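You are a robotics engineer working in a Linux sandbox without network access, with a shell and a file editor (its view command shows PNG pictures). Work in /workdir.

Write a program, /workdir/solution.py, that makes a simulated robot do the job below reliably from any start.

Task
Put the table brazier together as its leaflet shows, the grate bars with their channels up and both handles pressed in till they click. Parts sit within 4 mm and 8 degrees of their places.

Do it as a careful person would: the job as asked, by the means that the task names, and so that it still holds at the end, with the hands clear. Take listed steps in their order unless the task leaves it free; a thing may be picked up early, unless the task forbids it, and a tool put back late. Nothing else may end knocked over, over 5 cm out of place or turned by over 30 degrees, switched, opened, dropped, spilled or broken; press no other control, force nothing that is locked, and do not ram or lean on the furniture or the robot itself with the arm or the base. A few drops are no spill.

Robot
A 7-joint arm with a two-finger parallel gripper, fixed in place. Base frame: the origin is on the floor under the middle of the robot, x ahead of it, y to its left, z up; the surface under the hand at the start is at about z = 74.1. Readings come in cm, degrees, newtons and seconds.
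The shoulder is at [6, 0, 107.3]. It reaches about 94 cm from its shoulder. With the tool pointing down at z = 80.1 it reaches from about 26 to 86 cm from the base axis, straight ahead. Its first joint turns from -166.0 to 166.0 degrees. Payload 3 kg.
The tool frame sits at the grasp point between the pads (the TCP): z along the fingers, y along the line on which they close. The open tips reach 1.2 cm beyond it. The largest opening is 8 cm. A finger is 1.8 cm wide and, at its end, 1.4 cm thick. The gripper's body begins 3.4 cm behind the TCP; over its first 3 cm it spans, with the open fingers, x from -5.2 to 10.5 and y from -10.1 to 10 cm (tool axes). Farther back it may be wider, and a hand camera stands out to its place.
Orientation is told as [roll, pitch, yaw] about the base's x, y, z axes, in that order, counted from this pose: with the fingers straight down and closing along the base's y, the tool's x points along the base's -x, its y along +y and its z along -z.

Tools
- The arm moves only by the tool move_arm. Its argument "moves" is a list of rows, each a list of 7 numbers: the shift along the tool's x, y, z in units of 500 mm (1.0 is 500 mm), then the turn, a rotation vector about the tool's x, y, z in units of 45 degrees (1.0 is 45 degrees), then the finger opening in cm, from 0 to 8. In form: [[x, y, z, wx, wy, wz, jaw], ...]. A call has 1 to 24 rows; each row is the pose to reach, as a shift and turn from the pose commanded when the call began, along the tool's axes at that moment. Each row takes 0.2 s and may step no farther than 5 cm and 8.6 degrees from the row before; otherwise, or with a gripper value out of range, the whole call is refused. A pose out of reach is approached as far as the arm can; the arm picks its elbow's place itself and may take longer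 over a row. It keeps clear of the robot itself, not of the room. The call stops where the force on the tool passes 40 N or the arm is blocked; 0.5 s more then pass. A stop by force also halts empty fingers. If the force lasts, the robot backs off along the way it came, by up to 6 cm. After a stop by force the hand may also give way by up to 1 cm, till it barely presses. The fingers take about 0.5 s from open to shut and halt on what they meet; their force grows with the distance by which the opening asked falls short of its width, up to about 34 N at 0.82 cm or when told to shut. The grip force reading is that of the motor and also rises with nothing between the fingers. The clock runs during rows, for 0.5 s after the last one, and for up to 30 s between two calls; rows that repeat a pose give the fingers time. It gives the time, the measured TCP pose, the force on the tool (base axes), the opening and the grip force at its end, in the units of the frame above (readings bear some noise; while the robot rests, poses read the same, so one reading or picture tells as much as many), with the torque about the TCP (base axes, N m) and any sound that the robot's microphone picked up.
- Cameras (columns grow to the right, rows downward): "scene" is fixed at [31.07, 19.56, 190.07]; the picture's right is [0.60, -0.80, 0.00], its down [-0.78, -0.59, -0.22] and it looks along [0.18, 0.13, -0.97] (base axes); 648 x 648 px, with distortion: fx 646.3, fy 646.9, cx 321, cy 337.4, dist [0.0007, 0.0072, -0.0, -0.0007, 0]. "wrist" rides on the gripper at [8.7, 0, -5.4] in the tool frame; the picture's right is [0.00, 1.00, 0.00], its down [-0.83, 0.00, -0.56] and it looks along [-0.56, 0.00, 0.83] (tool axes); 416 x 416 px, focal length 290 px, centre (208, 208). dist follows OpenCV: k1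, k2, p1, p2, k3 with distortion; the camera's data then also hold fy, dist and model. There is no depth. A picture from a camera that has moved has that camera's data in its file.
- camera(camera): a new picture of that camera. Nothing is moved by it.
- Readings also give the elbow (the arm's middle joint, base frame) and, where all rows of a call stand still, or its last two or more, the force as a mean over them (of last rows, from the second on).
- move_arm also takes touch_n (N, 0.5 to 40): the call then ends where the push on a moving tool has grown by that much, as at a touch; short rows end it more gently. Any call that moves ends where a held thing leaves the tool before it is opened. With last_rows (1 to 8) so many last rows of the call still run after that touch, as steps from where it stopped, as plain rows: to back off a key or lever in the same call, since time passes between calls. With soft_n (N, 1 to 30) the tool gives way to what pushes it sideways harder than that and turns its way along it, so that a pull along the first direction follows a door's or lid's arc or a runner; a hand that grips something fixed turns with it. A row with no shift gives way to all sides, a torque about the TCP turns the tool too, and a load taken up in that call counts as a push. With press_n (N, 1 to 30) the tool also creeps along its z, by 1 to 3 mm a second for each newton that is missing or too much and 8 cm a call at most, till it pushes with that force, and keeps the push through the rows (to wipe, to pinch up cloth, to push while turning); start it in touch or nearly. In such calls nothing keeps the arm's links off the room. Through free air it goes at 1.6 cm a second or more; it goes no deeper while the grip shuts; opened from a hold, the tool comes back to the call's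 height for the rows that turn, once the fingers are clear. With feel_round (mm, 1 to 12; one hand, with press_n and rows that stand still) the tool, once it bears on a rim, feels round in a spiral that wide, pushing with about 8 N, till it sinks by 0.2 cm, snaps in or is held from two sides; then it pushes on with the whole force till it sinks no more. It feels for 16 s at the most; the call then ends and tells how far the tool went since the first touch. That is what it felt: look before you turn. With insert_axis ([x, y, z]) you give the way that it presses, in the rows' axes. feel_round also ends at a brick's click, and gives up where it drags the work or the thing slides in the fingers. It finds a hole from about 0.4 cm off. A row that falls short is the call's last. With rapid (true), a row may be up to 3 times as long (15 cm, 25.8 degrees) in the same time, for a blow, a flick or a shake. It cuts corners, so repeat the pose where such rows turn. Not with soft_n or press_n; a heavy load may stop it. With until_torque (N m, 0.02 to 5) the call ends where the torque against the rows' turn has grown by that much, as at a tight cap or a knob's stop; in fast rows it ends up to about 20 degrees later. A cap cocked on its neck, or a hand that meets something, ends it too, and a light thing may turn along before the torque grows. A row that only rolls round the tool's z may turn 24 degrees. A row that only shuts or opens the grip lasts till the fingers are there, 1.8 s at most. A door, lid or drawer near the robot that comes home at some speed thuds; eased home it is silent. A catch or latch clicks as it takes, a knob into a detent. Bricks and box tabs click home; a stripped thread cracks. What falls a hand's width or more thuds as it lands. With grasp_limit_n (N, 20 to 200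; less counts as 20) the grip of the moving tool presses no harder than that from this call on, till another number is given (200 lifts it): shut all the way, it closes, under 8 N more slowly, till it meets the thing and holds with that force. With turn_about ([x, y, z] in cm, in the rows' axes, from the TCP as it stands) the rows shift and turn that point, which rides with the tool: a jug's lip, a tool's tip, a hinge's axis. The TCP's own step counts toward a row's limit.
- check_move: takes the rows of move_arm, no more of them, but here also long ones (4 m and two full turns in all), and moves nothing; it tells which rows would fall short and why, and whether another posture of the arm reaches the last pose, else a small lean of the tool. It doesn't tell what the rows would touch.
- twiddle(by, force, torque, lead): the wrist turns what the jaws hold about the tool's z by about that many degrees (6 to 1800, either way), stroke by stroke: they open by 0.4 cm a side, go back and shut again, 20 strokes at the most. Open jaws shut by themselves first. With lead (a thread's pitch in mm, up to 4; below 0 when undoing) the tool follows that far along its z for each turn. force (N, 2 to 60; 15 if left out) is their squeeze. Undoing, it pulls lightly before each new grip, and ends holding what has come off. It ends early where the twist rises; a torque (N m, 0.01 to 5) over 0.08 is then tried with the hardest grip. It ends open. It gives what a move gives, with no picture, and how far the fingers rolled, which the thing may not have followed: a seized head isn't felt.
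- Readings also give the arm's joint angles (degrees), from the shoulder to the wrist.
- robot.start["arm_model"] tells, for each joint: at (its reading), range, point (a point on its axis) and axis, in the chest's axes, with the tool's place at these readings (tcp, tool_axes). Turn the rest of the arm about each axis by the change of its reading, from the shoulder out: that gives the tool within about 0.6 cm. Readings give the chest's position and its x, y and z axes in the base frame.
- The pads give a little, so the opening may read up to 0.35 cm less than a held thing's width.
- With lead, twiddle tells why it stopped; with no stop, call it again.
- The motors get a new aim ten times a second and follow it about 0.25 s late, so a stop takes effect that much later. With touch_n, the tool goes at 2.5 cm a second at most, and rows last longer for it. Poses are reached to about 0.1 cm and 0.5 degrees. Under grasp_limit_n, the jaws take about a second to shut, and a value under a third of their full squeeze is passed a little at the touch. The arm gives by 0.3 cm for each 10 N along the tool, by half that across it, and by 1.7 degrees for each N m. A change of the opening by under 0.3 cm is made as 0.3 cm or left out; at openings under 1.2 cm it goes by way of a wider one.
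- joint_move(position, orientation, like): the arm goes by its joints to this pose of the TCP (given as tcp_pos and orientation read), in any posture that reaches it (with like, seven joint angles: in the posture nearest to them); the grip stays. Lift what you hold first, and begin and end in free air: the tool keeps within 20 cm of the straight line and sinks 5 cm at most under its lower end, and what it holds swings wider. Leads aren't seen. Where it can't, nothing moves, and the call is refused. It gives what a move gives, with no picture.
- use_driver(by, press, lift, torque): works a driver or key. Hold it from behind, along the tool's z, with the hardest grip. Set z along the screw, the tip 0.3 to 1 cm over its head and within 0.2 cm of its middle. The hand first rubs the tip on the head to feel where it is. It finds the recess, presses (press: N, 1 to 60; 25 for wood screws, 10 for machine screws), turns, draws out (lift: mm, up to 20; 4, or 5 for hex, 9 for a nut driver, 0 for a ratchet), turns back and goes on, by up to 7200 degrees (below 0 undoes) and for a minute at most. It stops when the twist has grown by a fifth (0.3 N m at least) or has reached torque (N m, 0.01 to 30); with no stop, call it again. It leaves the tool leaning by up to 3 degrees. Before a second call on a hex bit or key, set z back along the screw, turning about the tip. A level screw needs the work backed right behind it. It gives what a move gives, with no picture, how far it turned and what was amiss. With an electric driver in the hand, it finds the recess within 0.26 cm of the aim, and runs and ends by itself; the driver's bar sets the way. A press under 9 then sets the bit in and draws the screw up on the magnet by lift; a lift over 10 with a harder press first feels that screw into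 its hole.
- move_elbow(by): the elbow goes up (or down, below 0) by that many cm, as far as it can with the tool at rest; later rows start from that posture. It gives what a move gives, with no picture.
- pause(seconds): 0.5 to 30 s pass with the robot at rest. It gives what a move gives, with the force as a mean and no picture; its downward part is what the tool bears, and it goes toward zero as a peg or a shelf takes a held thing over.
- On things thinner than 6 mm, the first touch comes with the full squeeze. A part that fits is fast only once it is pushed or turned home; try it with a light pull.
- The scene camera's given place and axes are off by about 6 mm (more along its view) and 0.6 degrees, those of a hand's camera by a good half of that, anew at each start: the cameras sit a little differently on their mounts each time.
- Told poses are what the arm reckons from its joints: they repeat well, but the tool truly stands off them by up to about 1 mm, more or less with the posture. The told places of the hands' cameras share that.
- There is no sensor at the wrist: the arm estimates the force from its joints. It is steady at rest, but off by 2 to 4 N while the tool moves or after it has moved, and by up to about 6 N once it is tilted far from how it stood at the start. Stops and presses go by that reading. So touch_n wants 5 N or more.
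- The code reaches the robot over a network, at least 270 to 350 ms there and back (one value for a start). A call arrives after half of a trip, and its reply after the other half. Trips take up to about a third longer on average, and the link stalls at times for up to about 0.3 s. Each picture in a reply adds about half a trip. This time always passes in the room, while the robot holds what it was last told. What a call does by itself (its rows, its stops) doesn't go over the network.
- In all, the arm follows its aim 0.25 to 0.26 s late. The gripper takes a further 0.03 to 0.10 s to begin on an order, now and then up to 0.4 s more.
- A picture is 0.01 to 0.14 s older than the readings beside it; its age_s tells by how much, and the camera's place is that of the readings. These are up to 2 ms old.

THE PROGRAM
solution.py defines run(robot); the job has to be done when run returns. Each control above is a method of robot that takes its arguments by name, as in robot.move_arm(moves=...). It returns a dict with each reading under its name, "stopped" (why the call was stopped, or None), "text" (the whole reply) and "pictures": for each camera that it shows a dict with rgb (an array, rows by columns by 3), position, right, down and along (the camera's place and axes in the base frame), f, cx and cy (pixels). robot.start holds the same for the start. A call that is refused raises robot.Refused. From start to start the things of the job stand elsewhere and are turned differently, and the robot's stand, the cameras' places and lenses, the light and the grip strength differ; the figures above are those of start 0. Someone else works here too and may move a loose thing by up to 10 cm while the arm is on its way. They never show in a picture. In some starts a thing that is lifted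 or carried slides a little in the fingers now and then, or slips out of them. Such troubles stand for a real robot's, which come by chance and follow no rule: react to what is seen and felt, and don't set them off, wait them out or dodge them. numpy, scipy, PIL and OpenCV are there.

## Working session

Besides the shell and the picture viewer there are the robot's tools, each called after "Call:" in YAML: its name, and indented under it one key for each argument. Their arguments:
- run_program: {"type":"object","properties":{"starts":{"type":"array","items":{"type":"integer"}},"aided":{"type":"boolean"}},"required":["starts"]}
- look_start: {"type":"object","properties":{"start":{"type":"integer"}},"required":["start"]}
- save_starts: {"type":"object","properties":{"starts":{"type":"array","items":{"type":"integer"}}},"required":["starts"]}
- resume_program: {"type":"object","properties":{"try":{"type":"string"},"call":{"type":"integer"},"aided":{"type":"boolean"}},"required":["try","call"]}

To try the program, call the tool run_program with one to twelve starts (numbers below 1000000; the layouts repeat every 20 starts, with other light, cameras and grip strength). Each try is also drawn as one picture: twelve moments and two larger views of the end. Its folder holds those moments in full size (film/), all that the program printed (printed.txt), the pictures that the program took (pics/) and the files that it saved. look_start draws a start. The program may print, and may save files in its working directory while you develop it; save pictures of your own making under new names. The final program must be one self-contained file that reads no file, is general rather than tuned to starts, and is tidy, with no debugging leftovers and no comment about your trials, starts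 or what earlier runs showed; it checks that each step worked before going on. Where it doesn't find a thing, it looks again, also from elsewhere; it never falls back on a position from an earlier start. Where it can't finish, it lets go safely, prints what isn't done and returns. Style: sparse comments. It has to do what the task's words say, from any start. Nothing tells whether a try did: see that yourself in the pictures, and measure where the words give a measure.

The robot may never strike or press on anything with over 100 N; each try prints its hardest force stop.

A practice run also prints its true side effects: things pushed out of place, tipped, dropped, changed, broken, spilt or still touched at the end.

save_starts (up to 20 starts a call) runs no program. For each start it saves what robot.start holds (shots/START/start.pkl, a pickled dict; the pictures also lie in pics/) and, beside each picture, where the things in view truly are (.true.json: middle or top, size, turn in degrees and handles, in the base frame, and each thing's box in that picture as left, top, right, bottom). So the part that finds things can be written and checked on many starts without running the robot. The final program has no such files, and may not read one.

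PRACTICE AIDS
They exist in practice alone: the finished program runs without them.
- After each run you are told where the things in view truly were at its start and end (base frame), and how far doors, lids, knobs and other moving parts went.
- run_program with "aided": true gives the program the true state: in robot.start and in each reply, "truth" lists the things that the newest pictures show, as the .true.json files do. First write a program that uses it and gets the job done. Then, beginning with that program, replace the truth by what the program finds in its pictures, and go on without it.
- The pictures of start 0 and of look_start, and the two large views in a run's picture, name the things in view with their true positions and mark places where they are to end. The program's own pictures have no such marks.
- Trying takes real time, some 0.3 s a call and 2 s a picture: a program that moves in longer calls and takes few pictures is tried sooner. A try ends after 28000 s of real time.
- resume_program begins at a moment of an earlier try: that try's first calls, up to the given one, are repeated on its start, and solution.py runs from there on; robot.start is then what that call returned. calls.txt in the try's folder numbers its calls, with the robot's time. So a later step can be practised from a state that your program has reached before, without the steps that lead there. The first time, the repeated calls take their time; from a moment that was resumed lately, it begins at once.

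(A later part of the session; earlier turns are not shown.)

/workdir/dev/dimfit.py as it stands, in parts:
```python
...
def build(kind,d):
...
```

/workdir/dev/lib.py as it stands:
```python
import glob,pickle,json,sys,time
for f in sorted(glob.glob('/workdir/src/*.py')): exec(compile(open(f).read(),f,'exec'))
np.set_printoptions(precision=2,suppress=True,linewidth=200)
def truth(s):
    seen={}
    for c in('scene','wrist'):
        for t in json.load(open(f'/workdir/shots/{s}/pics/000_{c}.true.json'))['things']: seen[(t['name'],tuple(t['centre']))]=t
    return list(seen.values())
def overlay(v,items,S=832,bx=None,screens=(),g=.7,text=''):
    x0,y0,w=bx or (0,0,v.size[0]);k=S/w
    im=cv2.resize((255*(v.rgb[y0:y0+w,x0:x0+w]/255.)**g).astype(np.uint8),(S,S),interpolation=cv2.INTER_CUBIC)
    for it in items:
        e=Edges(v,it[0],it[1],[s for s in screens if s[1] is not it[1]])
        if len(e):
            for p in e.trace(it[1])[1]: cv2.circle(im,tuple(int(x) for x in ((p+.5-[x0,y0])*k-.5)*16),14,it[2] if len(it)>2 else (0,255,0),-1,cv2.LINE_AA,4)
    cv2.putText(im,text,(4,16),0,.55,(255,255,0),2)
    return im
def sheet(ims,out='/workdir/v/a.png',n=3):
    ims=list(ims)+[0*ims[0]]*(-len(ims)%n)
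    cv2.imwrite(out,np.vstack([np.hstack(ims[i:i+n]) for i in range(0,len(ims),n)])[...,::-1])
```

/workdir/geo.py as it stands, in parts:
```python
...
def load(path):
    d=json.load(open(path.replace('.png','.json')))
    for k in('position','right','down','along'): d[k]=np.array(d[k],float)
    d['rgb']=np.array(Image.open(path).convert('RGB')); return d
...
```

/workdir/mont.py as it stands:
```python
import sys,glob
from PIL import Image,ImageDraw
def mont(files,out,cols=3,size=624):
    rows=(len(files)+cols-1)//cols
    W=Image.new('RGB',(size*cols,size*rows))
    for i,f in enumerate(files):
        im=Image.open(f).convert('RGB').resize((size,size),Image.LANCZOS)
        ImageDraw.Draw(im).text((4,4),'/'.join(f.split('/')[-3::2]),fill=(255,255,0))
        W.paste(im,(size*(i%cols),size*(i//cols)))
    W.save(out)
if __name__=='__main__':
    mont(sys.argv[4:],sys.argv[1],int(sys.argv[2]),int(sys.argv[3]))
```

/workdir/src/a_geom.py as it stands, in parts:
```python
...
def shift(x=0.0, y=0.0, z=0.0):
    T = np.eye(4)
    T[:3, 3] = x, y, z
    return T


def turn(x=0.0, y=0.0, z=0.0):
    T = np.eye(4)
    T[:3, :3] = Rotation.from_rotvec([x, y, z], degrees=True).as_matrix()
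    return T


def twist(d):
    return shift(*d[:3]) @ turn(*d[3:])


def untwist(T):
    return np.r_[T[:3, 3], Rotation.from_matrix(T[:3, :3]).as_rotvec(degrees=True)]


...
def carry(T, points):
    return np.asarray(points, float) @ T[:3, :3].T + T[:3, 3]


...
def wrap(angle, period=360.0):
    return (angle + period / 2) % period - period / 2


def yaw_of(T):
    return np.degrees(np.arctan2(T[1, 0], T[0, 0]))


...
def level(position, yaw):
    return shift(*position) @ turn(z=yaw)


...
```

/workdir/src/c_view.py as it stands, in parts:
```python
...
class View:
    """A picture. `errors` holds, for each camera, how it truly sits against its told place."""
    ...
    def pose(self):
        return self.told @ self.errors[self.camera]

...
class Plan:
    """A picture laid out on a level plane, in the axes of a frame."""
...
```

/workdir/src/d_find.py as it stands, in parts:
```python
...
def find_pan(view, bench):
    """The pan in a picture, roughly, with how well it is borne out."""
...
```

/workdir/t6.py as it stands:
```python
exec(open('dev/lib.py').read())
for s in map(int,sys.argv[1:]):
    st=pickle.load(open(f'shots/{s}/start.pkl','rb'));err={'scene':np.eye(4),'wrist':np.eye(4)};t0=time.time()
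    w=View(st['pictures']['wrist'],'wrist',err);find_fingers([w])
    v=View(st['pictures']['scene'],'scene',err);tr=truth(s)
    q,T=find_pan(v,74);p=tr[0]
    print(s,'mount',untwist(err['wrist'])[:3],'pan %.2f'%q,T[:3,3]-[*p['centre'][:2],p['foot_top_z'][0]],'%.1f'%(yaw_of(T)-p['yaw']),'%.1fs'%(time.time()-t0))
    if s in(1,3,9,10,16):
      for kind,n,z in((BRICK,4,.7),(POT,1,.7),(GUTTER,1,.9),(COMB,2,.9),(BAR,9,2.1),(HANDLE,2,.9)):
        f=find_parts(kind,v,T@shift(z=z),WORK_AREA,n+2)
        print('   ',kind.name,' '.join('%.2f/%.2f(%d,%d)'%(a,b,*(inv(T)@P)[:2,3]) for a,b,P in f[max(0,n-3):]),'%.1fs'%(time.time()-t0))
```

```bash
cd /workdir && python3 mont.py v/a.png 5 300 runs/004_start2/pics/0[0-9][0-9]_wrist.png; cat runs/004_start2/solution.py | sed -n 35,80p; python3 mont.py v/b.png 3 520 runs/003_start2/pics/0{05,07,09,12,14}_wrist.png runs/005_start2/pics/047_scene.png
```

```text
    a=Arm(robot)
    a.go([50,20,105],down(0))
    c=np.array([66.3,18.7,74.]);y=7
    u=np.array([np.cos(np.radians(y-90)),np.sin(np.radians(y-90)),0]);v=np.array([-u[1],u[0],0]);w=np.array([0,0,1])
    L=[(c+13*u-3*v+8*w,y-90,15,10),(c+13*u+8*v+8*w,y-90,15,10),(c+13*u-7*v+7*w,y-45,16,0),(c+13*u-7*v+6*w,y,15,-15),(c-8*v+3*w,y,17,-15),(c+3*v+6*w,y,17,20),(c-13*u-7*v+6*w,y,15,-15),(c-13*u-3*v+8*w,y+90,15,10),(c-13*u+8*v+8*w,y+90,15,10),
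       (c+15*u+2*v+8*w,y+90,22,0),((62,-4,80),y+90,20,-20),((62,-4,80),y+90,20,20),((50,-4,77),y+90,16,-10),((50,-4,77),y,16,0),
       ((48,4,77),y,14,-15),((48,27,77),y,14,-15),((46,27,77),y+90,14,10),((45,41,77),y+90,14,-15),((45,41,77),y+90,14,15),((42,43,77),y,14,-5)]
    for tg,yaw,d,pi in L:
        a.go(a.p+[0,0,max(0,96-a.p[2])])
        R=down(yaw,pi); p=np.array(tg)-d*(R@np.array([-.56,0,.83]))-R@np.array([8.7,0,-5.4])
        a.go([p[0],p[1],max(96,p[2])],R)
        a.view(tg,yaw,d,pi)
    a.go(a.p+[0,0,20])
    a.go([50,20,115],down(0))
    for o in ([0,-90,0],[90,0,90]):
        try:
            r=robot.joint_move(position=[52,20,140],orientation=o); a.take(r);print(r['tcp_pos'],r['orientation'])
            robot.camera(camera='scene')
            a.go(a.p,jaw=2);a.go(a.p,jaw=2);robot.camera(camera='scene');a.go(a.p,jaw=8)
        except robot.Refused as e: print(e)
```

View /workdir/v/a.png

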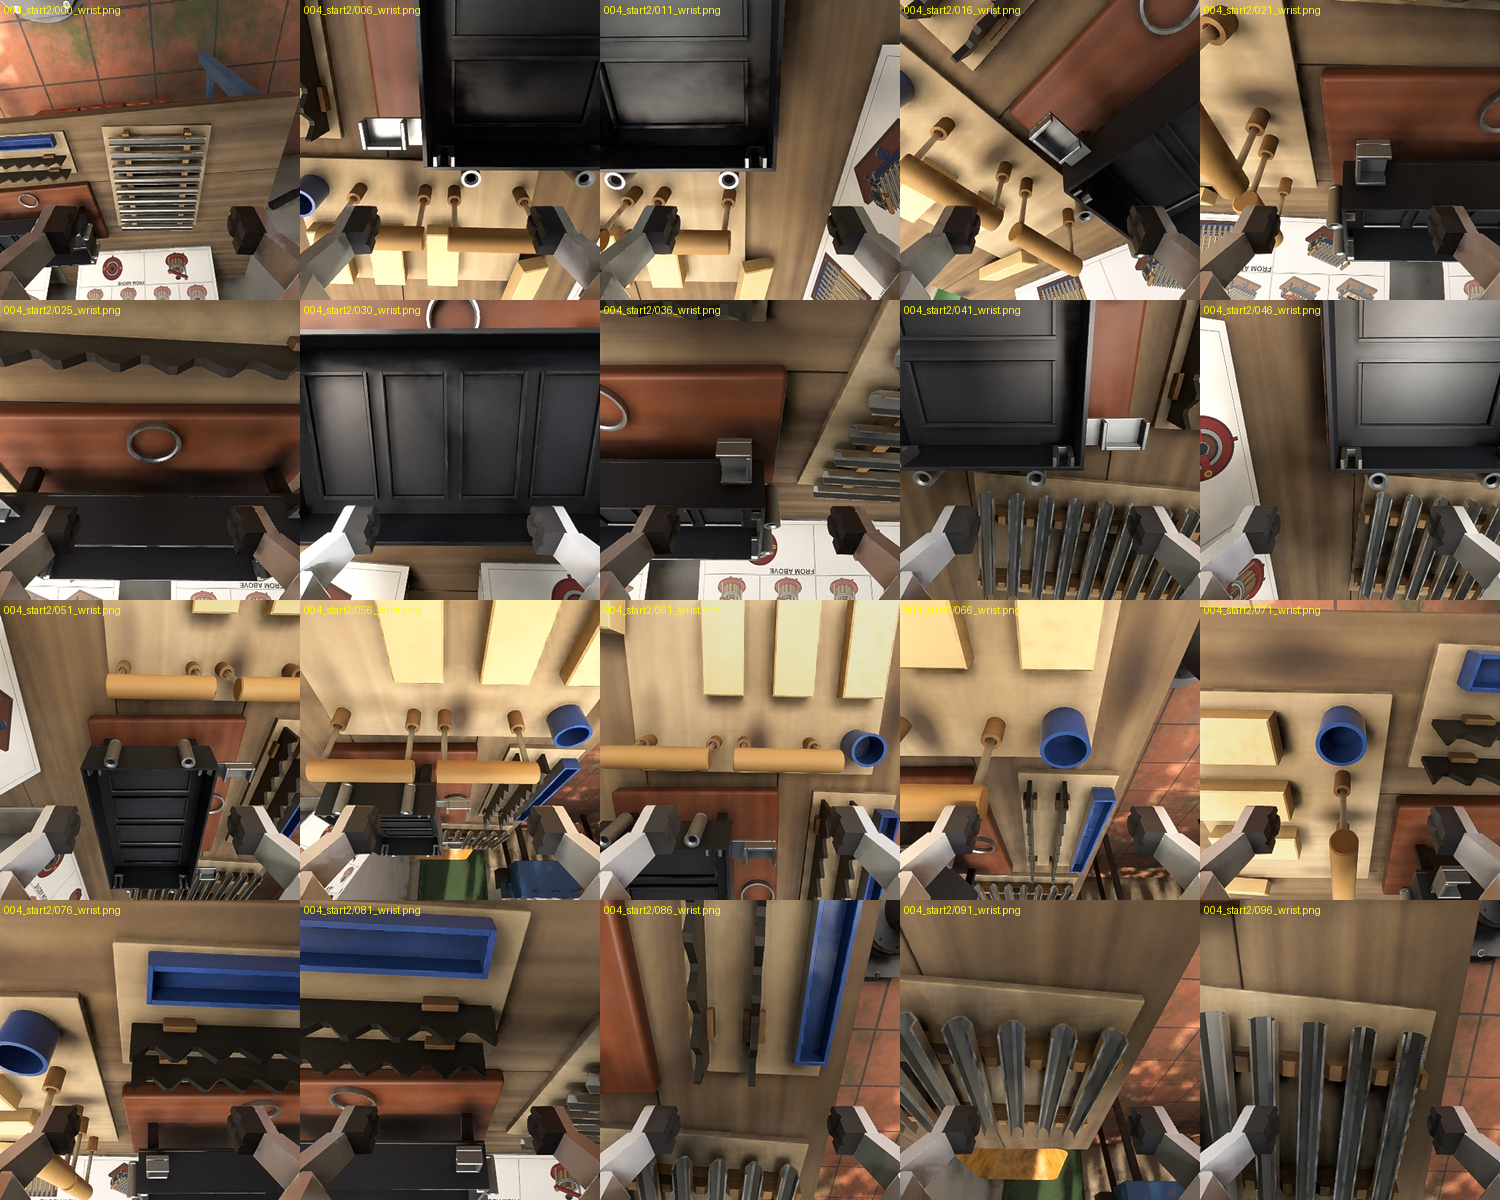

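View /workdir/v/b.png

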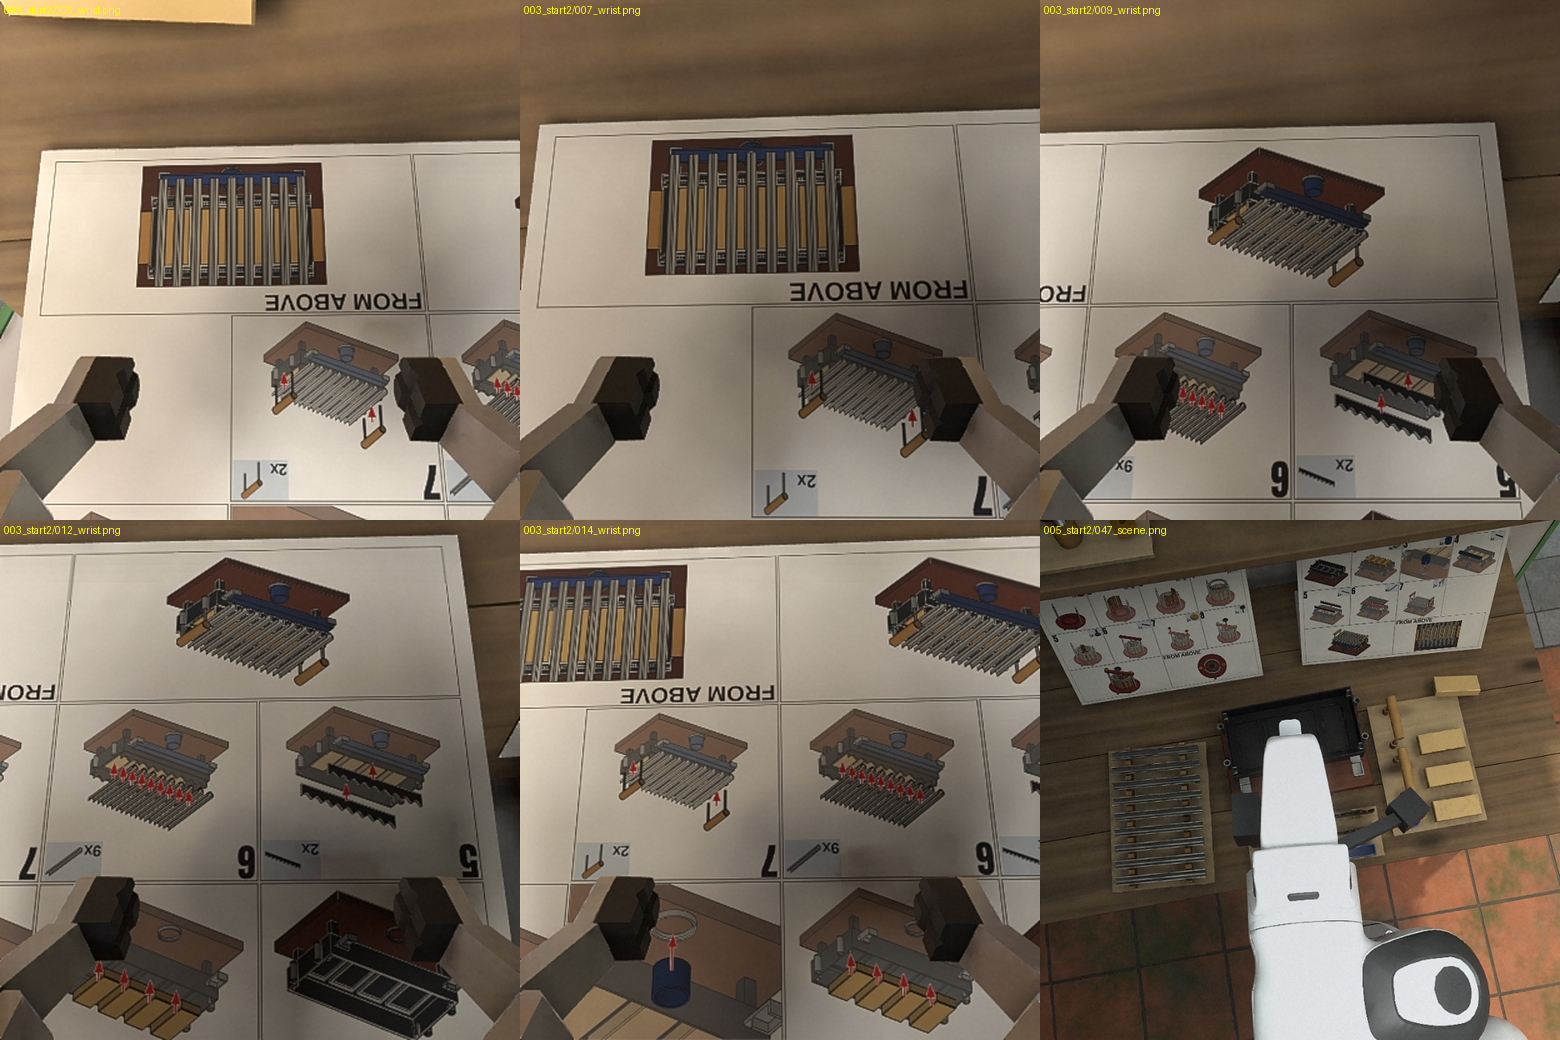

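```bash
cd /workdir && grep -n "def run" -A8 runs/002_start2/solution.py; cat > t7.py <<'E'
exec(open('dev/lib.py').read())
import os
pans=pickle.load(open('dev/pans.pkl','rb')) if os.path.exists('dev/pans.pkl') else {}
ims=[]
for s in range(40):
    st=pickle.load(open(f'shots/{s}/start.pkl','rb'));err={'scene':np.eye(4),'wrist':np.eye(4)}
    v=View(st['pictures']['scene'],'scene',err)
    if s not in pans: pans[s]=find_pan(v,74)[1]
    T=pans[s]
    if s<20: print(s,'base in pan frame',carry(inv(T),[6,0,0])[:2].round(),'cam',carry(inv(T),v.pose[:3,3]).round(),'tcp',carry(inv(T),st['tcp_pos']).round(),'yaw %.0f'%yaw_of(T),st['chest position'])
    plan=Plan(v,T,70,(-60,50))
    im=plan.image.clip(0,255).astype(np.uint8)[::-1]
    ims.append(cv2.resize(im,None,fx=.56,fy=.56,interpolation=cv2.INTER_AREA))
pickle.dump(pans,open('dev/pans.pkl','wb'))
sheet(ims[20:],n=5)
E
python3 t7.py
```

```text
34:def run(robot):
35-    a=Arm(robot)
36-    print(robot.start['truth'])
37-    t=time.time()
38-    o=a.go([50,20,105],down(0)); print(o['text'],list(o),list(o['pictures']),time.time()-t)
39-    o=robot.camera(camera='scene'); print(o['text'],list(o),o['truth'])
40-    pan=[t for t in robot.start['truth'] if t['name']=='brazier pan'][0] if isinstance(robot.start['truth'],list) else [t for t in robot.start['truth']['things'] if t['name']=='brazier pan'][0]
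41-    c=np.array(pan['centre']);y=pan['yaw']+90
42-    u=np.array([np.cos(np.radians(y-90)),np.sin(np.radians(y-90)),0]);v=np.array([-u[1],u[0],0])
0 base in pan frame [ -3. -63.] cam [ -1. -31. 117.] tcp [ 16. -25.  26.] yaw -48 [-0.01, 0.02, 107.31]
1 base in pan frame [ 21. -67.] cam [ -4. -45. 118.] tcp [ 32. -31.  32.] yaw -94 [0.01, 0.01, 107.3]
2 base in pan frame [ 11. -62.] cam [ -5. -30. 116.] tcp [-33. -33.  32.] yaw -82 [-0.01, 0.0, 107.31]
3 base in pan frame [  4. -66.] cam [ 15. -27. 115.] tcp [-40. -37.  34.] yaw -85 [0.0, 0.01, 107.31]
4 base in pan frame [  9. -60.] cam [ 16. -56. 109.] tcp [-28. -27.  29.] yaw -83 [-0.0, 0.0, 107.3]
5 base in pan frame [  4. -60.] cam [ 18. -37. 118.] tcp [ -4. -18.  28.] yaw -90 [-0.0, 0.0, 107.31]
6 base in pan frame [ 25. -65.] cam [  2. -42. 118.] tcp [  4. -27.  27.] yaw -94 [-0.02, 0.0, 107.3]
7 base in pan frame [  9. -53.] cam [ 20. -31. 118.] tcp [ -0. -22.  35.] yaw -84 [0.0, -0.0, 107.3]
8 base in pan frame [ 17. -61.] cam [ 30. -30. 111.] tcp [  7. -28.  34.] yaw -84 [-0.01, -0.01, 107.31]
9 base in pan frame [  2. -61.] cam [ 35. -30. 111.] tcp [-27. -28.  32.] yaw -97 [0.01, -0.01, 107.3]
10 base in pan frame [  7. -58.] cam [-33. -32. 107.] tcp [ 35. -25.  36.] yaw -96 [-0.0, -0.01, 107.3]
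11 base in pan frame [ 13. -59.] cam [ -1. -35. 115.] tcp [ 35. -25.  34.] yaw -90 [-0.02, 0.02, 107.3]
12 base in pan frame [ 23. -55.] cam [ 37. -34. 113.] tcp [-20. -26.  25.] yaw -85 [-0.0, 0.01, 107.3]
13 base in pan frame [  5. -59.] cam [ 25. -30. 117.] tcp [ 22. -17.  26.] yaw -91 [-0.02, 0.01, 107.31]
14 base in pan frame [ 21. -67.] cam [ -7. -31. 114.] tcp [ 27. -25.  25.] yaw -86 [0.01, -0.01, 107.3]
15 base in pan frame [  6. -58.] cam [ 25. -39. 112.] tcp [-24. -25.  25.] yaw -93 [0.01, -0.01, 107.29]
16 base in pan frame [  2. -65.] cam [ 31. -28. 110.] tcp [-28. -31.  32.] yaw -129 [-0.0, 0.01, 107.3]
17 base in pan frame [  2. -61.] cam [ 11. -33. 112.] tcp [-28. -20.  32.] yaw -89 [0.01, -0.01, 107.28]
18 base in pan frame [ 21. -61.] cam [ 15. -28. 114.] tcp [ 17. -19.  29.] yaw -97 [0.01, 0.01, 107.31]
19 base in pan frame [  1. -65.] cam [-18. -39. 118.] tcp [ 24. -30.  27.] yaw -94 [0.01, -0.0, 107.29]
```

View /workdir/v/a.png

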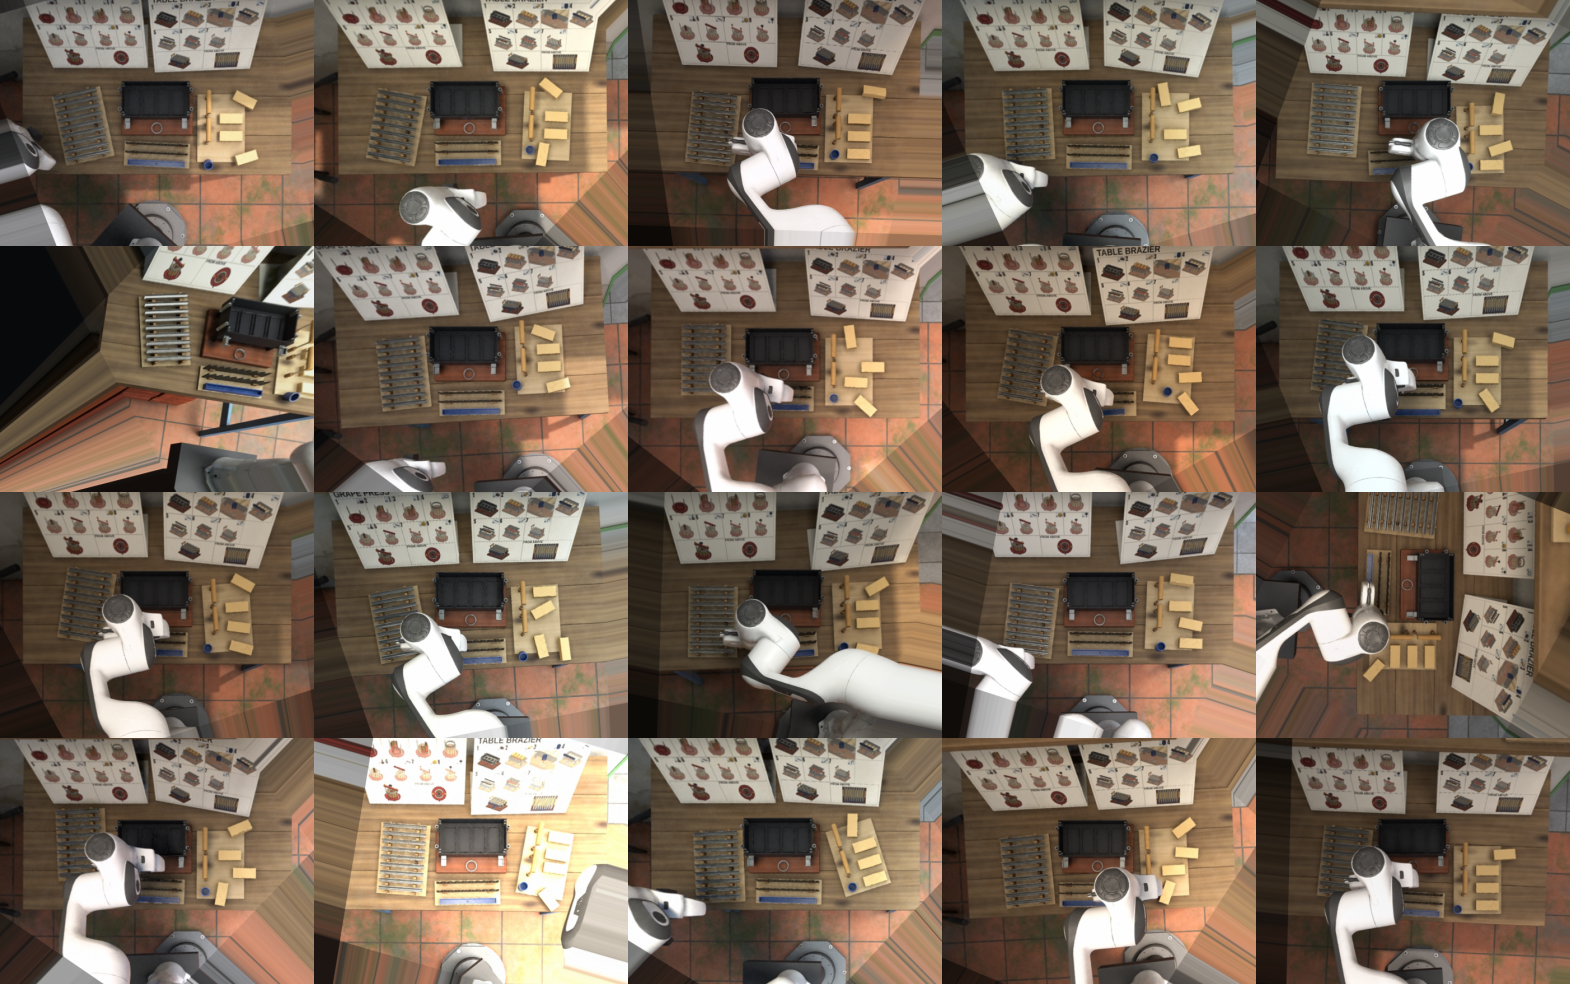

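View /workdir/runs/002_start2/pics/002_scene.png

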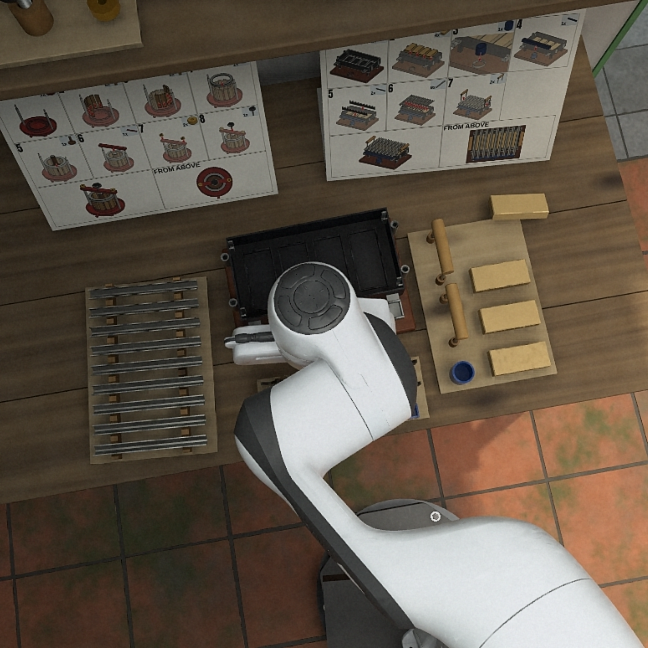

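```bash
cd /workdir && python3 mont.py v/a.png 3 480 shots/{25,34,36}/pics/000_scene.png shots/{25,34,36}/pics/000_wrist.png; python3 - <<'E'
import pickle,numpy as np
for s in range(20,40):
    st=pickle.load(open(f'shots/{s}/start.pkl','rb'));p=st['pictures']['scene'];w=st['pictures']['wrist']
    print(s,p['position'].round(),p['along'].round(2),p['f'],st['tcp_pos'],st['orientation'],p['rgb'].mean().round(),w['rgb'].mean().round(),w['f'])
E
python3 t6.py 25 34 36
```

```text
20 [ 36.  12. 189.] [ 0.1   0.17 -0.98] 623.7 [14.96, 53.89, 104.09] [0.0, 0.0, 0.0] 104.0 97.0 289.5
21 [ 38. -15. 189.] [ 0.27  0.24 -0.93] 544.9 [35.56, 12.92, 105.87] [0.0, 0.1, 0.1] 110.0 84.0 289.5
22 [ 18.  15. 185.] [ 0.38  0.04 -0.93] 668.9 [38.8, 22.5, 102.14] [0.0, 0.0, 0.0] 98.0 76.0 289.5
23 [ 34.  -4. 186.] [ 0.25  0.1  -0.96] 607.3 [37.85, 30.34, 101.8] [0.0, 0.0, 0.0] 106.0 74.0 289.5
24 [ 27.  28. 190.] [ 0.25 -0.09 -0.96] 668.7 [40.74, 16.08, 108.09] [0.0, 0.0, 0.0] 105.0 96.0 289.5
25 [-10.  99. 170.] [ 0.49 -0.64 -0.59] 821.7 [32.79, -24.09, 105.4] [0.0, 0.0, 0.0] 109.0 119.0 289.5
26 [ 33. -13. 187.] [ 0.31  0.24 -0.92] 567.5 [26.12, 31.4, 99.16] [-0.1, 0.1, -0.2] 100.0 82.0 289.5
27 [ 32. -16. 191.] [ 0.21  0.23 -0.95] 549.9 [38.72, 11.41, 106.34] [0.0, 0.0, 0.0] 110.0 100.0 289.5
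28 [ 32.   2. 187.] [ 0.24  0.17 -0.96] 578.8 [43.14, 22.09, 102.91] [-0.1, 0.1, 0.0] 95.0 101.0 289.5
29 [ 14. -11. 184.] [ 0.37  0.03 -0.93] 630.0 [42.19, 2.64, 103.71] [0.0, 0.1, -0.1] 106.0 98.0 289.5
30 [ 22.  -7. 184.] [ 0.34  0.08 -0.94] 583.5 [42.49, 4.99, 101.44] [0.0, 0.1, -0.1] 91.0 96.0 289.5
31 [ 29.   8. 189.] [ 0.28  0.05 -0.96] 641.5 [42.82, 22.8, 103.51] [0.0, 0.0, 0.0] 117.0 101.0 289.5
32 [  6.  34. 188.] [ 0.38 -0.05 -0.92] 715.5 [30.82, 38.65, 100.82] [0.0, 0.0, 0.0] 92.0 88.0 289.5
33 [ 27.  11. 192.] [ 0.28 -0.09 -0.96] 706.4 [35.24, 36.14, 108.35] [0.0, 0.0, 0.0] 115.0 71.0 289.5
34 [ 37.  35. 188.] [ 0.21 -0.09 -0.97] 619.6 [43.9, 18.12, 104.51] [0.0, 0.0, 0.0] 87.0 83.0 289.5
35 [ 33. -21. 189.] [ 0.24  0.24 -0.94] 637.2 [49.44, 4.23, 102.46] [0.0, 0.0, -0.1] 100.0 91.0 289.5
36 [ 33. -11. 185.] [ 0.15 -0.21 -0.97] 690.0 [13.53, -54.02, 105.09] [0.0, 0.0, 0.0] 193.0 108.0 289.5
37 [ 32. -28. 181.] [ 0.25  0.28 -0.93] 557.7 [36.93, 25.98, 106.96] [0.0, 0.0, 0.1] 109.0 81.0 289.5
38 [ 41. -12. 184.] [ 0.2   0.25 -0.95] 574.1 [45.5, -1.68, 106.69] [0.0, 0.0, 0.1] 105.0 112.0 289.5
39 [ 32.  -6. 193.] [ 0.17 -0.03 -0.99] 622.7 [48.15, 4.48, 108.48] [0.0, 0.0, 0.0] 97.0 90.0 289.5
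25 mount [ 0.27 -0.06  0.08] pan 0.29 [-15.31  35.16  -0.07] 9.3 1.4s
34 mount [-0.17  0.19 -0.18] pan 0.30 [-2.78 -7.77  0.91] 91.1 1.4s
36 mount [-0.01  0.19 -0.02] pan 0.58 [-0.48  0.75 -0.45] 0.1 1.4s
```

View /workdir/v/a.png

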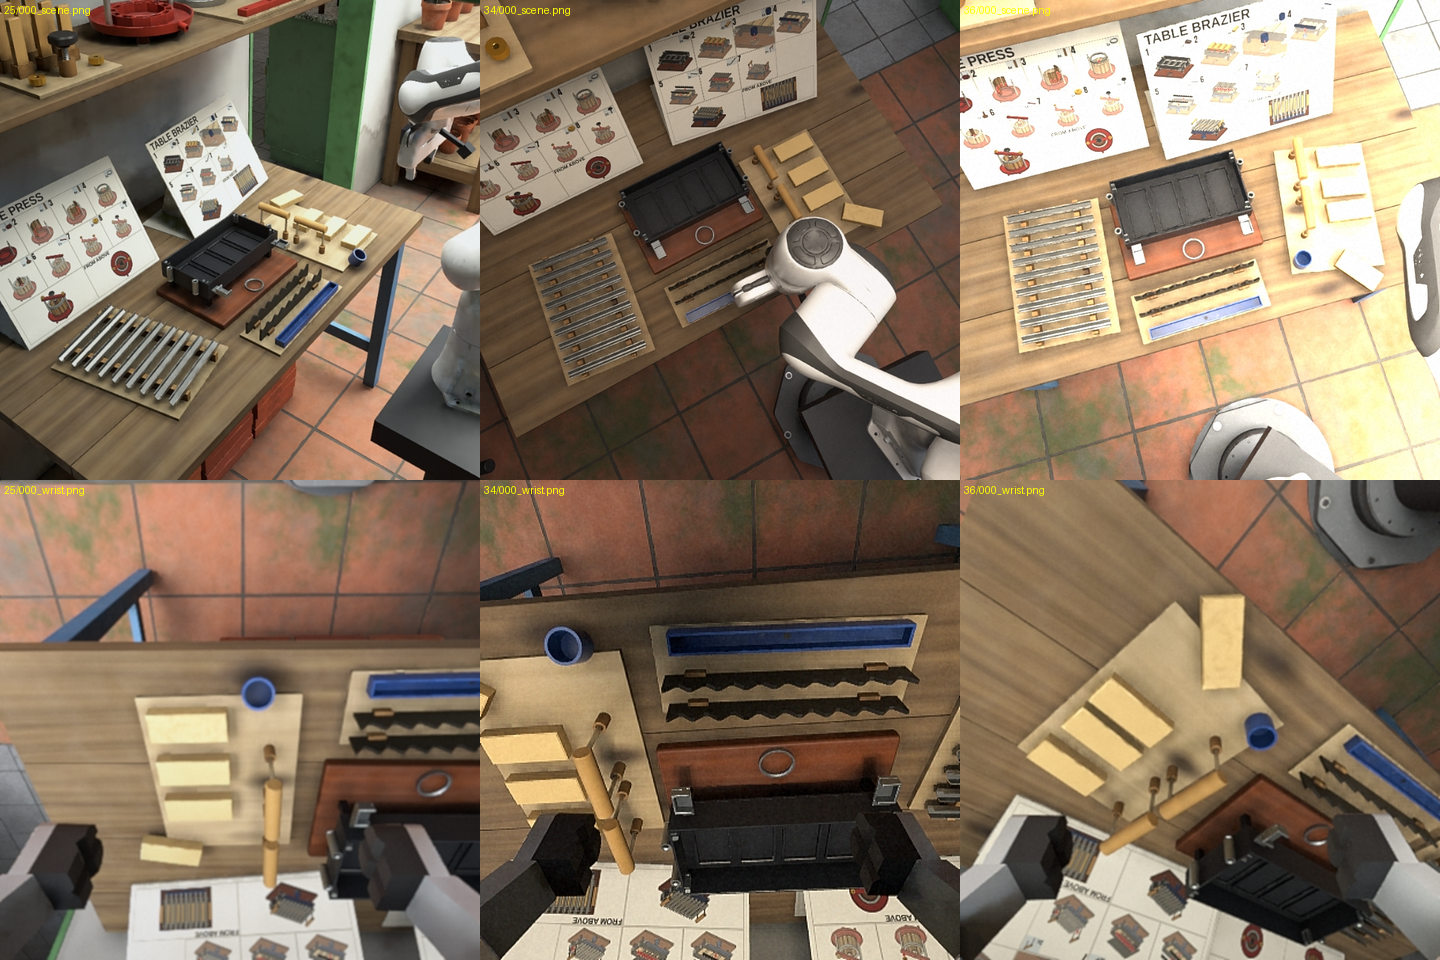

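```bash
cd /workdir && cat > src/e_arm.py <<'E'


# ---------------------------------------------------------------- the arm

DOWN = turn(y=180)
SHOULDER = np.array([6.0, 0.0, 107.3])
REACH = 70.3


class Mishap(Exception):
    """A step did not go as planned."""


def azimuth(point):
    return np.degrees(np.arctan2(point[1] - SHOULDER[1], point[0] - SHOULDER[0]))


def wrist_turn(T):
    """How far the last joint is from the middle of its range."""
    R = T @ DOWN
    return wrap(np.degrees(np.arctan2(R[1, 0] - R[0, 1], R[0, 0] + R[1, 1])) - azimuth(T[:3, 3]) - 45)


def stretch(T):
    """The distance from the shoulder to the wrist."""
    flange = T[:3, 3] - 20.7 * T[:3, 2] - SHOULDER
    along = flange @ T[:3, 2]
    return np.hypot(along, np.sqrt(flange @ flange - along ** 2) - 8.8)


def between(A, B, shares):
    """Tool poses on the way from A to B, turning the way that the wrist allows."""
    ends = []
    for T in (A, B):
        yaw = wrist_turn(T) + azimuth(T[:3, 3]) + 45
        ends.append(np.r_[T[:3, 3], yaw, untwist(turn(z=-yaw) @ T @ DOWN)[3:]])
    blends = [ends[0] + t * (ends[1] - ends[0]) for t in shares]
    return [level(v[:3], v[3]) @ turn(*v[4:]) @ DOWN for v in blends]


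def looking(target, yaw, slant, distance):
    """The tool pose whose camera looks at a point, heading `yaw` and `slant` off the plumb line."""
    camera = level(target, yaw) @ turn(y=34.2 - slant) @ DOWN @ shift(*-MOUNT[:3, 3]) @ MOUNT
    return camera @ shift(z=-distance) @ inv(MOUNT)


class Arm:
    def __init__(self, robot):
        self.robot, self.jaw, self.heard = robot, 8.0, ""
        self.note(robot.start)
        self.aim = self.pose

    def note(self, reading):
        self.reading, self.opening = reading, reading["opening"]
        self.force = np.array(reading.get("mean force", reading["force"]))
        self.pose = shift(*reading["tcp_pos"])
        self.pose[:3, :3] = Rotation.from_euler("xyz", reading["orientation"], degrees=True).as_matrix()
        self.pose = self.pose @ DOWN

    def send(self, poses, jaws=None, **options):
        back = inv(self.aim)
        rows = [[*map(float, untwist(back @ T) / [50, 50, 50, 45, 45, 45]), float(jaw)]
                for T, jaw in zip(poses, jaws or [self.jaw] * len(poses))]
        self.note(self.robot.move_arm(moves=rows, **options))
        self.jaw = rows[-1][6]
        miss = untwist(inv(poses[-1]) @ self.pose)
        stopped = self.reading["stopped"]
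        log_move(self, len(rows), miss, options)  #dev
        # Joint friction leaves small misses; making up for more than half of one overshoots.
        self.aim = self.pose if stopped or np.linalg.norm(miss[:3]) > 1 else poses[-1] @ twist(miss / 2)
        return stopped

    def follow(self, *targets, jaw=None, pace=4.4):
        """Goes through free air by way of the targets, slowing down at each."""
        self.jaw = self.jaw if jaw is None else jaw
        rows, last = [], self.aim
        for target in targets:
            way = between(last, target, np.linspace(0, 1, 5))
            step = untwist(inv(way[0]) @ way[1]) * 4
            need = max(np.linalg.norm(step[:3]) / pace, np.linalg.norm(step[3:]) / 8)
            speeds = np.r_[0.35, 0.7, np.ones(max(0, int(np.ceil(need - 2)))), 0.7, 0.35] if need > 0.2 else [1]
            leg = between(last, target, np.cumsum(speeds) / np.sum(speeds))
            if rows and len(rows[-1]) + len(leg) <= 24:
                rows[-1] += leg
            else:
                rows += [leg[i:i + 24] for i in range(0, len(leg), 24)]
            last = target
        for call in rows:
            if self.send(call):
                raise Mishap(f"a move was stopped: {self.reading['stopped']}")

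    def settle(self, target, tries=3):
        for _ in range(tries):
            miss = untwist(inv(target) @ self.pose)
            if abs(miss[:2]).max() < 0.035 and abs(miss[3:]).max() < 0.25:
                break
            self.send([target])

    def feel(self, target, speed, force):
        """Goes straight to the target; true if something was touched on the way."""
        n = int(np.clip(np.ceil(np.linalg.norm((target - self.aim)[:3, 3]) / speed / 0.2), 1, 24))
        return self.send(between(self.aim, target, np.arange(1, n + 1) / n), touch_n=force)

    def grip(self, jaw):
        self.send([self.aim] * 2, [jaw] * 2)
E
cat > dev/log.py <<'E'


import pickle, time
np.set_printoptions(precision=2, suppress=True, linewidth=220)
def log(*a):
    with open("log.txt", "a") as f:
        print(*[round(float(x), 2) if isinstance(x, (float, np.floating)) else x for x in a], file=f)
def log_move(arm, n, miss, options):
    r = arm.reading
    extra = {k: r[k] for k in r if k not in ("text", "time", "tcp_pos", "orientation", "force", "torque", "opening", "grip_force", "joint angles", "elbow", "chest position", "chest axes", "mean force", "truth", "pictures", "stopped") and "joints allow" not in k}
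    log("   mv t%.1f n%d" % (r["time"], n), np.array(r["tcp_pos"]), np.array(r["orientation"]), "miss", miss, "F", arm.force.round(1), "M", np.array(r["torque"]), "jaw", arm.jaw, r["opening"], r["grip_force"], "q", np.array(r["joint angles"]).round().astype(int), "el", round(r["elbow"][2]), options or "", r["stopped"] or "", extra or "")
E
cat > build.py <<'E'
import glob,sys,re
# build.py dev|final [extra files...]
mode=sys.argv[1]
text=''.join(open(f).read() for f in sorted(glob.glob('/workdir/src/*.py')))
if mode=='final': text=''.join(l for l in text.splitlines(True) if not l.rstrip().endswith('#dev'))
else: text+=open('/workdir/dev/log.py').read()+''.join(open(f).read() for f in sys.argv[2:])
compile(text,'s','exec')
open('/workdir/solution.py','w').write(text);print(len(text.splitlines()),'lines')
E
cat > dev/collect.py <<'E'

def run(robot):
    arm=Arm(robot);pics=[]
    def shot(tag,cam='wrist'):
        r=robot.camera(camera=cam);pics.append((tag,cam,r['pictures'][cam],arm.opening,r.get('truth')))
    p=robot.start['pictures']['scene'];mid=p['position']+p['along']*(BENCH_GUESS-p['position'][2])/p['along'][2]
    az=azimuth(mid)
    side=1 if azimuth(arm.pose[:3,3])>az else -1
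    for a in (30*side,0,-30*side):
        arm.follow(looking(carry(level([6,0,BENCH_GUESS],az+a),[57,0,0]),az+a,18,46));shot('over')
    t=robot.start['truth'][0];P=level([*t['centre'][:2],t['foot_top_z'][0]],t['yaw']);y=yaw_of(P)+90
    log('mid in pan',carry(inv(P),mid))
    for tg,yaw,sl,d in (((33*side,-9,0),0,8,32),((7*side,0,7),0,25,22),((7,0,7),-65,25,22),((0,-16,0),0,12,31),((-7,0,7),90,35,22),((7,0,7),90,5,22),((-7*side,0,7),0,25,22),((-33*side,-9,0),0,8,32)):
        T=looking(carry(P,tg),y+yaw,sl,d);log(tg,stretch(T),wrist_turn(T),T[2,3]-P[2,3])
        arm.follow(T);shot('cal' if tg[2] else 'survey')
    shot('scene','scene')
    pickle.dump((robot.start,pics),open('pics.pkl','wb'))
E
python3 build.py dev dev/collect.py; python3 - <<'E'
exec(open('/workdir/dev/lib.py').read())
T=looking([63,0,74],0,18,46);print(T,T@MOUNT,stretch(T),wrist_turn(T),T[:3,3]-29*T[:3,2])
for sl,d,z in((8,32,0),(25,22,7),(5,22,7)):
    T=looking([0,0,z],0,sl,d);print(T[:3,3],T[:3,3]-29*T[:3,2])
E
```

```text
727 lines
[[ -0.96   0.    -0.28  55.59]
 [  0.     1.     0.     0.  ]
 [  0.28   0.    -0.96 110.25]
 [  0.     0.     0.     1.  ]] [[  0.     0.95   0.31  48.78]
 [  1.     0.     0.     0.  ]
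 [  0.     0.31  -0.95 117.75]
 [  0.     0.     0.     1.  ]] 53.291303396045585 -45.0 [ 63.68   0.   138.1 ]
[ 0.95  0.   23.12] [13.75  0.   49.14]
[-1.63  0.   20.33] [ 3.01  0.   48.95]
[ 3.03  0.   20.08] [17.18  0.   45.39]
```

```bash
cd /workdir && sed -i 's/\[57,0,0\]),az+a,18,46/[55,0,0]),az+a,28,50/; s/,0,8,32)/,0,10,30)/g' dev/collect.py && python3 build.py dev dev/collect.py
```

```text
727 lines
```

Call:
run_program:
  starts: [7,25]
  aided: true

```text
start 7: the program ran to its end; ended at 36 s after 23 calls; force stops 0; side effects: none; picture: runs/007_start7/film.png
truly, at the start (base frame, cm): brazier pan middle [58.5, 14.6, 79.9], turned -84.0 degrees; grate bar middle [39.9, 47.5, 77.8], turned 6.0 degrees; grate bar middle [43.3, 47.9, 77.8], turned 6.0 degrees; grate bar middle [46.6, 48.2, 77.8], turned 6.0 degrees; grate bar middle [50.0, 48.6, 77.8], turned 6.0 degrees; grate bar middle [53.4, 49.0, 77.8], turned 6.0 degrees; grate bar middle [56.8, 49.3, 77.8], turned 6.0 degrees; grate bar middle [60.2, 49.7, 77.8], turned 6.0 degrees; grate bar middle [63.5, 50.0, 77.8], turned 6.0 degrees; grate bar middle [66.9, 50.4, 77.8], turned 6.0 degrees; grate comb middle [40.6, 14.1, 77.6], turned -84.0 degrees; grate comb middle [44.4, 14.5, 77.6], turned -84.0 degrees; grease gutter middle [36.2, 13.7, 76.8], turned -84.0 degrees; small firebrick middle [41.1, -23.2, 76.8], turned 144.0 degrees; small firebrick middle [50.7, -18.0, 76.9], turned -176.0 degrees; small firebrick middle [58.2, -24.5, 76.9], turned 6.0 degrees
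truly, at the end (base frame, cm): brazier pan middle [58.5, 14.6, 79.9], turned -84.0 degrees; grate bar middle [39.9, 47.5, 77.8], turned 6.0 degrees; grate bar middle [43.3, 47.9, 77.8], turned 6.0 degrees; grate bar middle [46.6, 48.2, 77.8], turned 6.0 degrees; grate bar middle [50.0, 48.6, 77.8], turned 6.0 degrees; grate bar middle [53.4, 49.0, 77.8], turned 6.0 degrees; grate bar middle [56.8, 49.3, 77.8], turned 6.0 degrees; grate bar middle [60.2, 49.7, 77.8], turned 6.0 degrees; grate bar middle [63.5, 50.0, 77.8], turned 6.0 degrees; grate bar middle [66.9, 50.4, 77.8], turned 6.0 degrees; grate comb middle [40.6, 14.1, 77.6], turned -84.0 degrees; grate comb middle [44.4, 14.5, 77.6], turned -84.0 degrees; grease gutter middle [36.2, 13.7, 76.8], turned -84.0 degrees; small firebrick middle [41.1, -23.2, 76.8], turned 144.0 degrees; small firebrick middle [50.7, -18.0, 76.9], turned -176.0 degrees; small firebrick middle [58.2, -24.5, 76.9], turned 6.0 degrees

start 25: the program ran to its end; ended at 35 s after 23 calls; force stops 0; side effects: none; picture: runs/007_start25/film.png
truly, at the start (base frame, cm): brazier pan middle [66.2, 4.1, 78.7], turned -90.0 degrees; grate bar middle [50.8, 34.6, 76.6], turned 12.0 degrees; grate bar middle [54.1, 35.3, 76.6], turned 12.0 degrees; grate bar middle [57.5, 36.0, 76.6], turned 12.0 degrees; grate bar middle [60.8, 36.7, 76.6], turned 12.0 degrees; grate bar middle [64.1, 37.4, 76.6], turned 12.0 degrees; grate bar middle [67.5, 38.2, 76.6], turned 12.0 degrees; grate bar middle [70.8, 38.9, 76.6], turned 12.0 degrees; grate bar middle [74.1, 39.6, 76.6], turned 12.0 degrees; grate bar middle [77.4, 40.3, 76.6], turned 12.0 degrees; grate comb middle [47.0, 4.3, 76.3], turned -88.0 degrees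; grate comb middle [50.8, 4.4, 76.3], turned -88.0 degrees; grease gutter middle [42.6, 4.1, 75.5], turned -88.0 degrees; small firebrick middle [48.7, -30.3, 75.6], turned 2.0 degrees; small firebrick middle [56.3, -30.0, 75.6], turned 2.0 degrees; small firebrick middle [63.9, -29.7, 75.6], turned 2.0 degrees
truly, at the end (base frame, cm): brazier pan middle [66.2, 4.1, 78.7], turned -90.0 degrees; grate bar middle [50.8, 34.6, 76.6], turned 12.0 degrees; grate bar middle [54.1, 35.3, 76.6], turned 12.0 degrees; grate bar middle [57.5, 36.0, 76.6], turned 12.0 degrees; grate bar middle [60.8, 36.7, 76.6], turned 12.0 degrees; grate bar middle [64.1, 37.4, 76.6], turned 12.0 degrees; grate bar middle [67.5, 38.2, 76.6], turned 12.0 degrees; grate bar middle [70.8, 38.9, 76.6], turned 12.0 degrees; grate bar middle [74.1, 39.6, 76.6], turned 12.0 degrees; grate bar middle [77.4, 40.3, 76.6], turned 12.0 degrees; grate comb middle [47.0, 4.3, 76.3], turned -88.0 degrees; grate comb middle [50.8, 4.4, 76.3], turned -88.0 degrees; grease gutter middle [42.6, 4.1, 75.5], turned -88.0 degrees; small firebrick middle [48.7, -30.3, 75.6], turned 2.0 degrees; small firebrick middle [56.3, -30.0, 75.6], turned 2.0 degrees; small firebrick middle [63.9, -29.7, 75.6], turned 2.0 degrees
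```

```bash
cd /workdir; cut -c1-230 runs/007_start7/log.txt; python3 mont.py v/a.png 6 260 runs/007_start7/pics/*_wrist.png runs/007_start25/pics/*_wrist.png
```

```text
   mv t2.3 n8 [ 34.6   27.38 112.  ] [-0.2  6.2 43.7] miss [-0.06  0.03 -0.06  0.2   0.    0.01] F [ 2.1 -2.2 -0.7] M [ 0.13  0.15 -0.06] jaw 8.0 8.01 0.1 q [ 53 -25  -8 136  -3  76   3] el 139   
   mv t5.0 n7 [ 44.47   9.33 111.89] [ 0.4  6.2 13.6] miss [-0.06 -0.06  0.05 -0.41 -0.    0.11] F [-0.2  0.3 -1.3] M [-0.09 -0.04 -0.06] jaw 8.0 8.01 0.0 q [ 38 -27 -21 136  -8  76   8] el 139   
   mv t7.7 n7 [ 43.95 -11.14 111.95] [  0.2   6.2 -16.4] miss [-0.02 -0.05 -0.01 -0.21 -0.    0.11] F [ 0.6 -1.6 -0.8] M [ 0.12  0.13 -0.07] jaw 8.0 8.01 0.1 q [ 23 -30 -34 135 -15  78  14] el 138   
mid in pan [ 2.   -1.78 -1.  ]
(33, -9, 0) 51.83 -17.08 21.17
   mv t10.4 n7 [ 53.43 -19.13  96.15] [-0.1 24.4  6.2] miss [ 0.04 -0.02  0.04  0.18  0.2  -0.18] F [ 0.8 -0.9  0. ] M [ 0.11 -0.01 -0.09] jaw 8.0 8.01 0.0 q [ 23  19 -44 115   2  73 -29] el 135   
(7, 0, 7) 47.8 -47.23 20.33
   mv t13.6 n9 [57.58  7.53 95.28] [-0.2  9.3  6.1] miss [ 0.02  0.06  0.05  0.22  0.1  -0.1 ] F [ 2.3 -0.5 -1.1] M [-0.02  0.17 -0.05] jaw 8.0 8.01 0.0 q [ 42  11 -34 124   7  57  -3] el 137   
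(7, 0, 7) 46.55 -113.78 20.33
   mv t17.1 n11 [58.44  8.95 95.35] [  0.3   9.  -58.9] miss [-0.09 -0.   -0.04 -0.28 -0.2  -0.1 ] F [ 0.1 -1.1 -0.5] M [-0.03  0.03  0.08] jaw 8.0 8.01 0.1 q [ 44  10 -37 126  18  51  54] el 137   
(0, -16, 0) 39.76 -58.62 22.15
   mv t20.7 n11 [42.11 12.9  97.2 ] [ 0.1 22.3  6. ] miss [ 0.03  0.02 -0.04 -0.1   0.1   0.  ] F [ 1.1 -1.5 -0.8] M [ 0.22  0.16 -0.09] jaw 8.0 8.01 0.1 q [ 52  -9 -34 140   0  69  13] el 140   
(-7, 0, 7) 46.95 32.3 19.84
   mv t24.8 n14 [58.18 17.7  94.72] [ 0.  -0.7 95.9] miss [-0.03 -0.01  0.12  0.    0.1   0.1 ] F [-0.4 -2.1  0.3] M [0.12 0.07 0.01] jaw 8.0 8.01 0.1 q [ 46  11 -28 126   8  45 -83] el 137   
(7, 0, 7) 47.6 39.62 20.08
   mv t27.3 n6 [58.99 10.68 95.12] [ 0.1 29.2 96. ] miss [-0.   -0.08 -0.05 -0.1   0.    0.  ] F [ 1.7 -0.2 -0.2] M [ 0.05  0.11 -0.04] jaw 8.0 8.01 0.1 q [ 56  15 -38 123 -24  54 -62] el 136   
(-7, 0, 7) 49.97 -62.1 20.33
   mv t31.5 n14 [56.17 21.38 95.26] [-0.2  9.3  5.8] miss [-0.03 -0.01  0.06  0.17  0.1   0.2 ] F [ 1.1 -1.6 -0.8] M [ 0.08 -0.07  0.09] jaw 8.0 8.01 0.1 q [ 60  16 -39 119  14  59   7] el 136   
(-33, -9, 0) 60.78 -87.91 21.17
   mv t34.7 n9 [46.46 46.44 96.21] [ 0.  24.2  6.1] miss [ 0.14 -0.08  0.02  0.04  0.   -0.09] F [ 0.7 -1.3 -1.5] M [ 0.05  0.08 -0.1 ] jaw 8.0 8.01 0.2 q [ 65  32 -25  91  27  82  26] el 130   
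```

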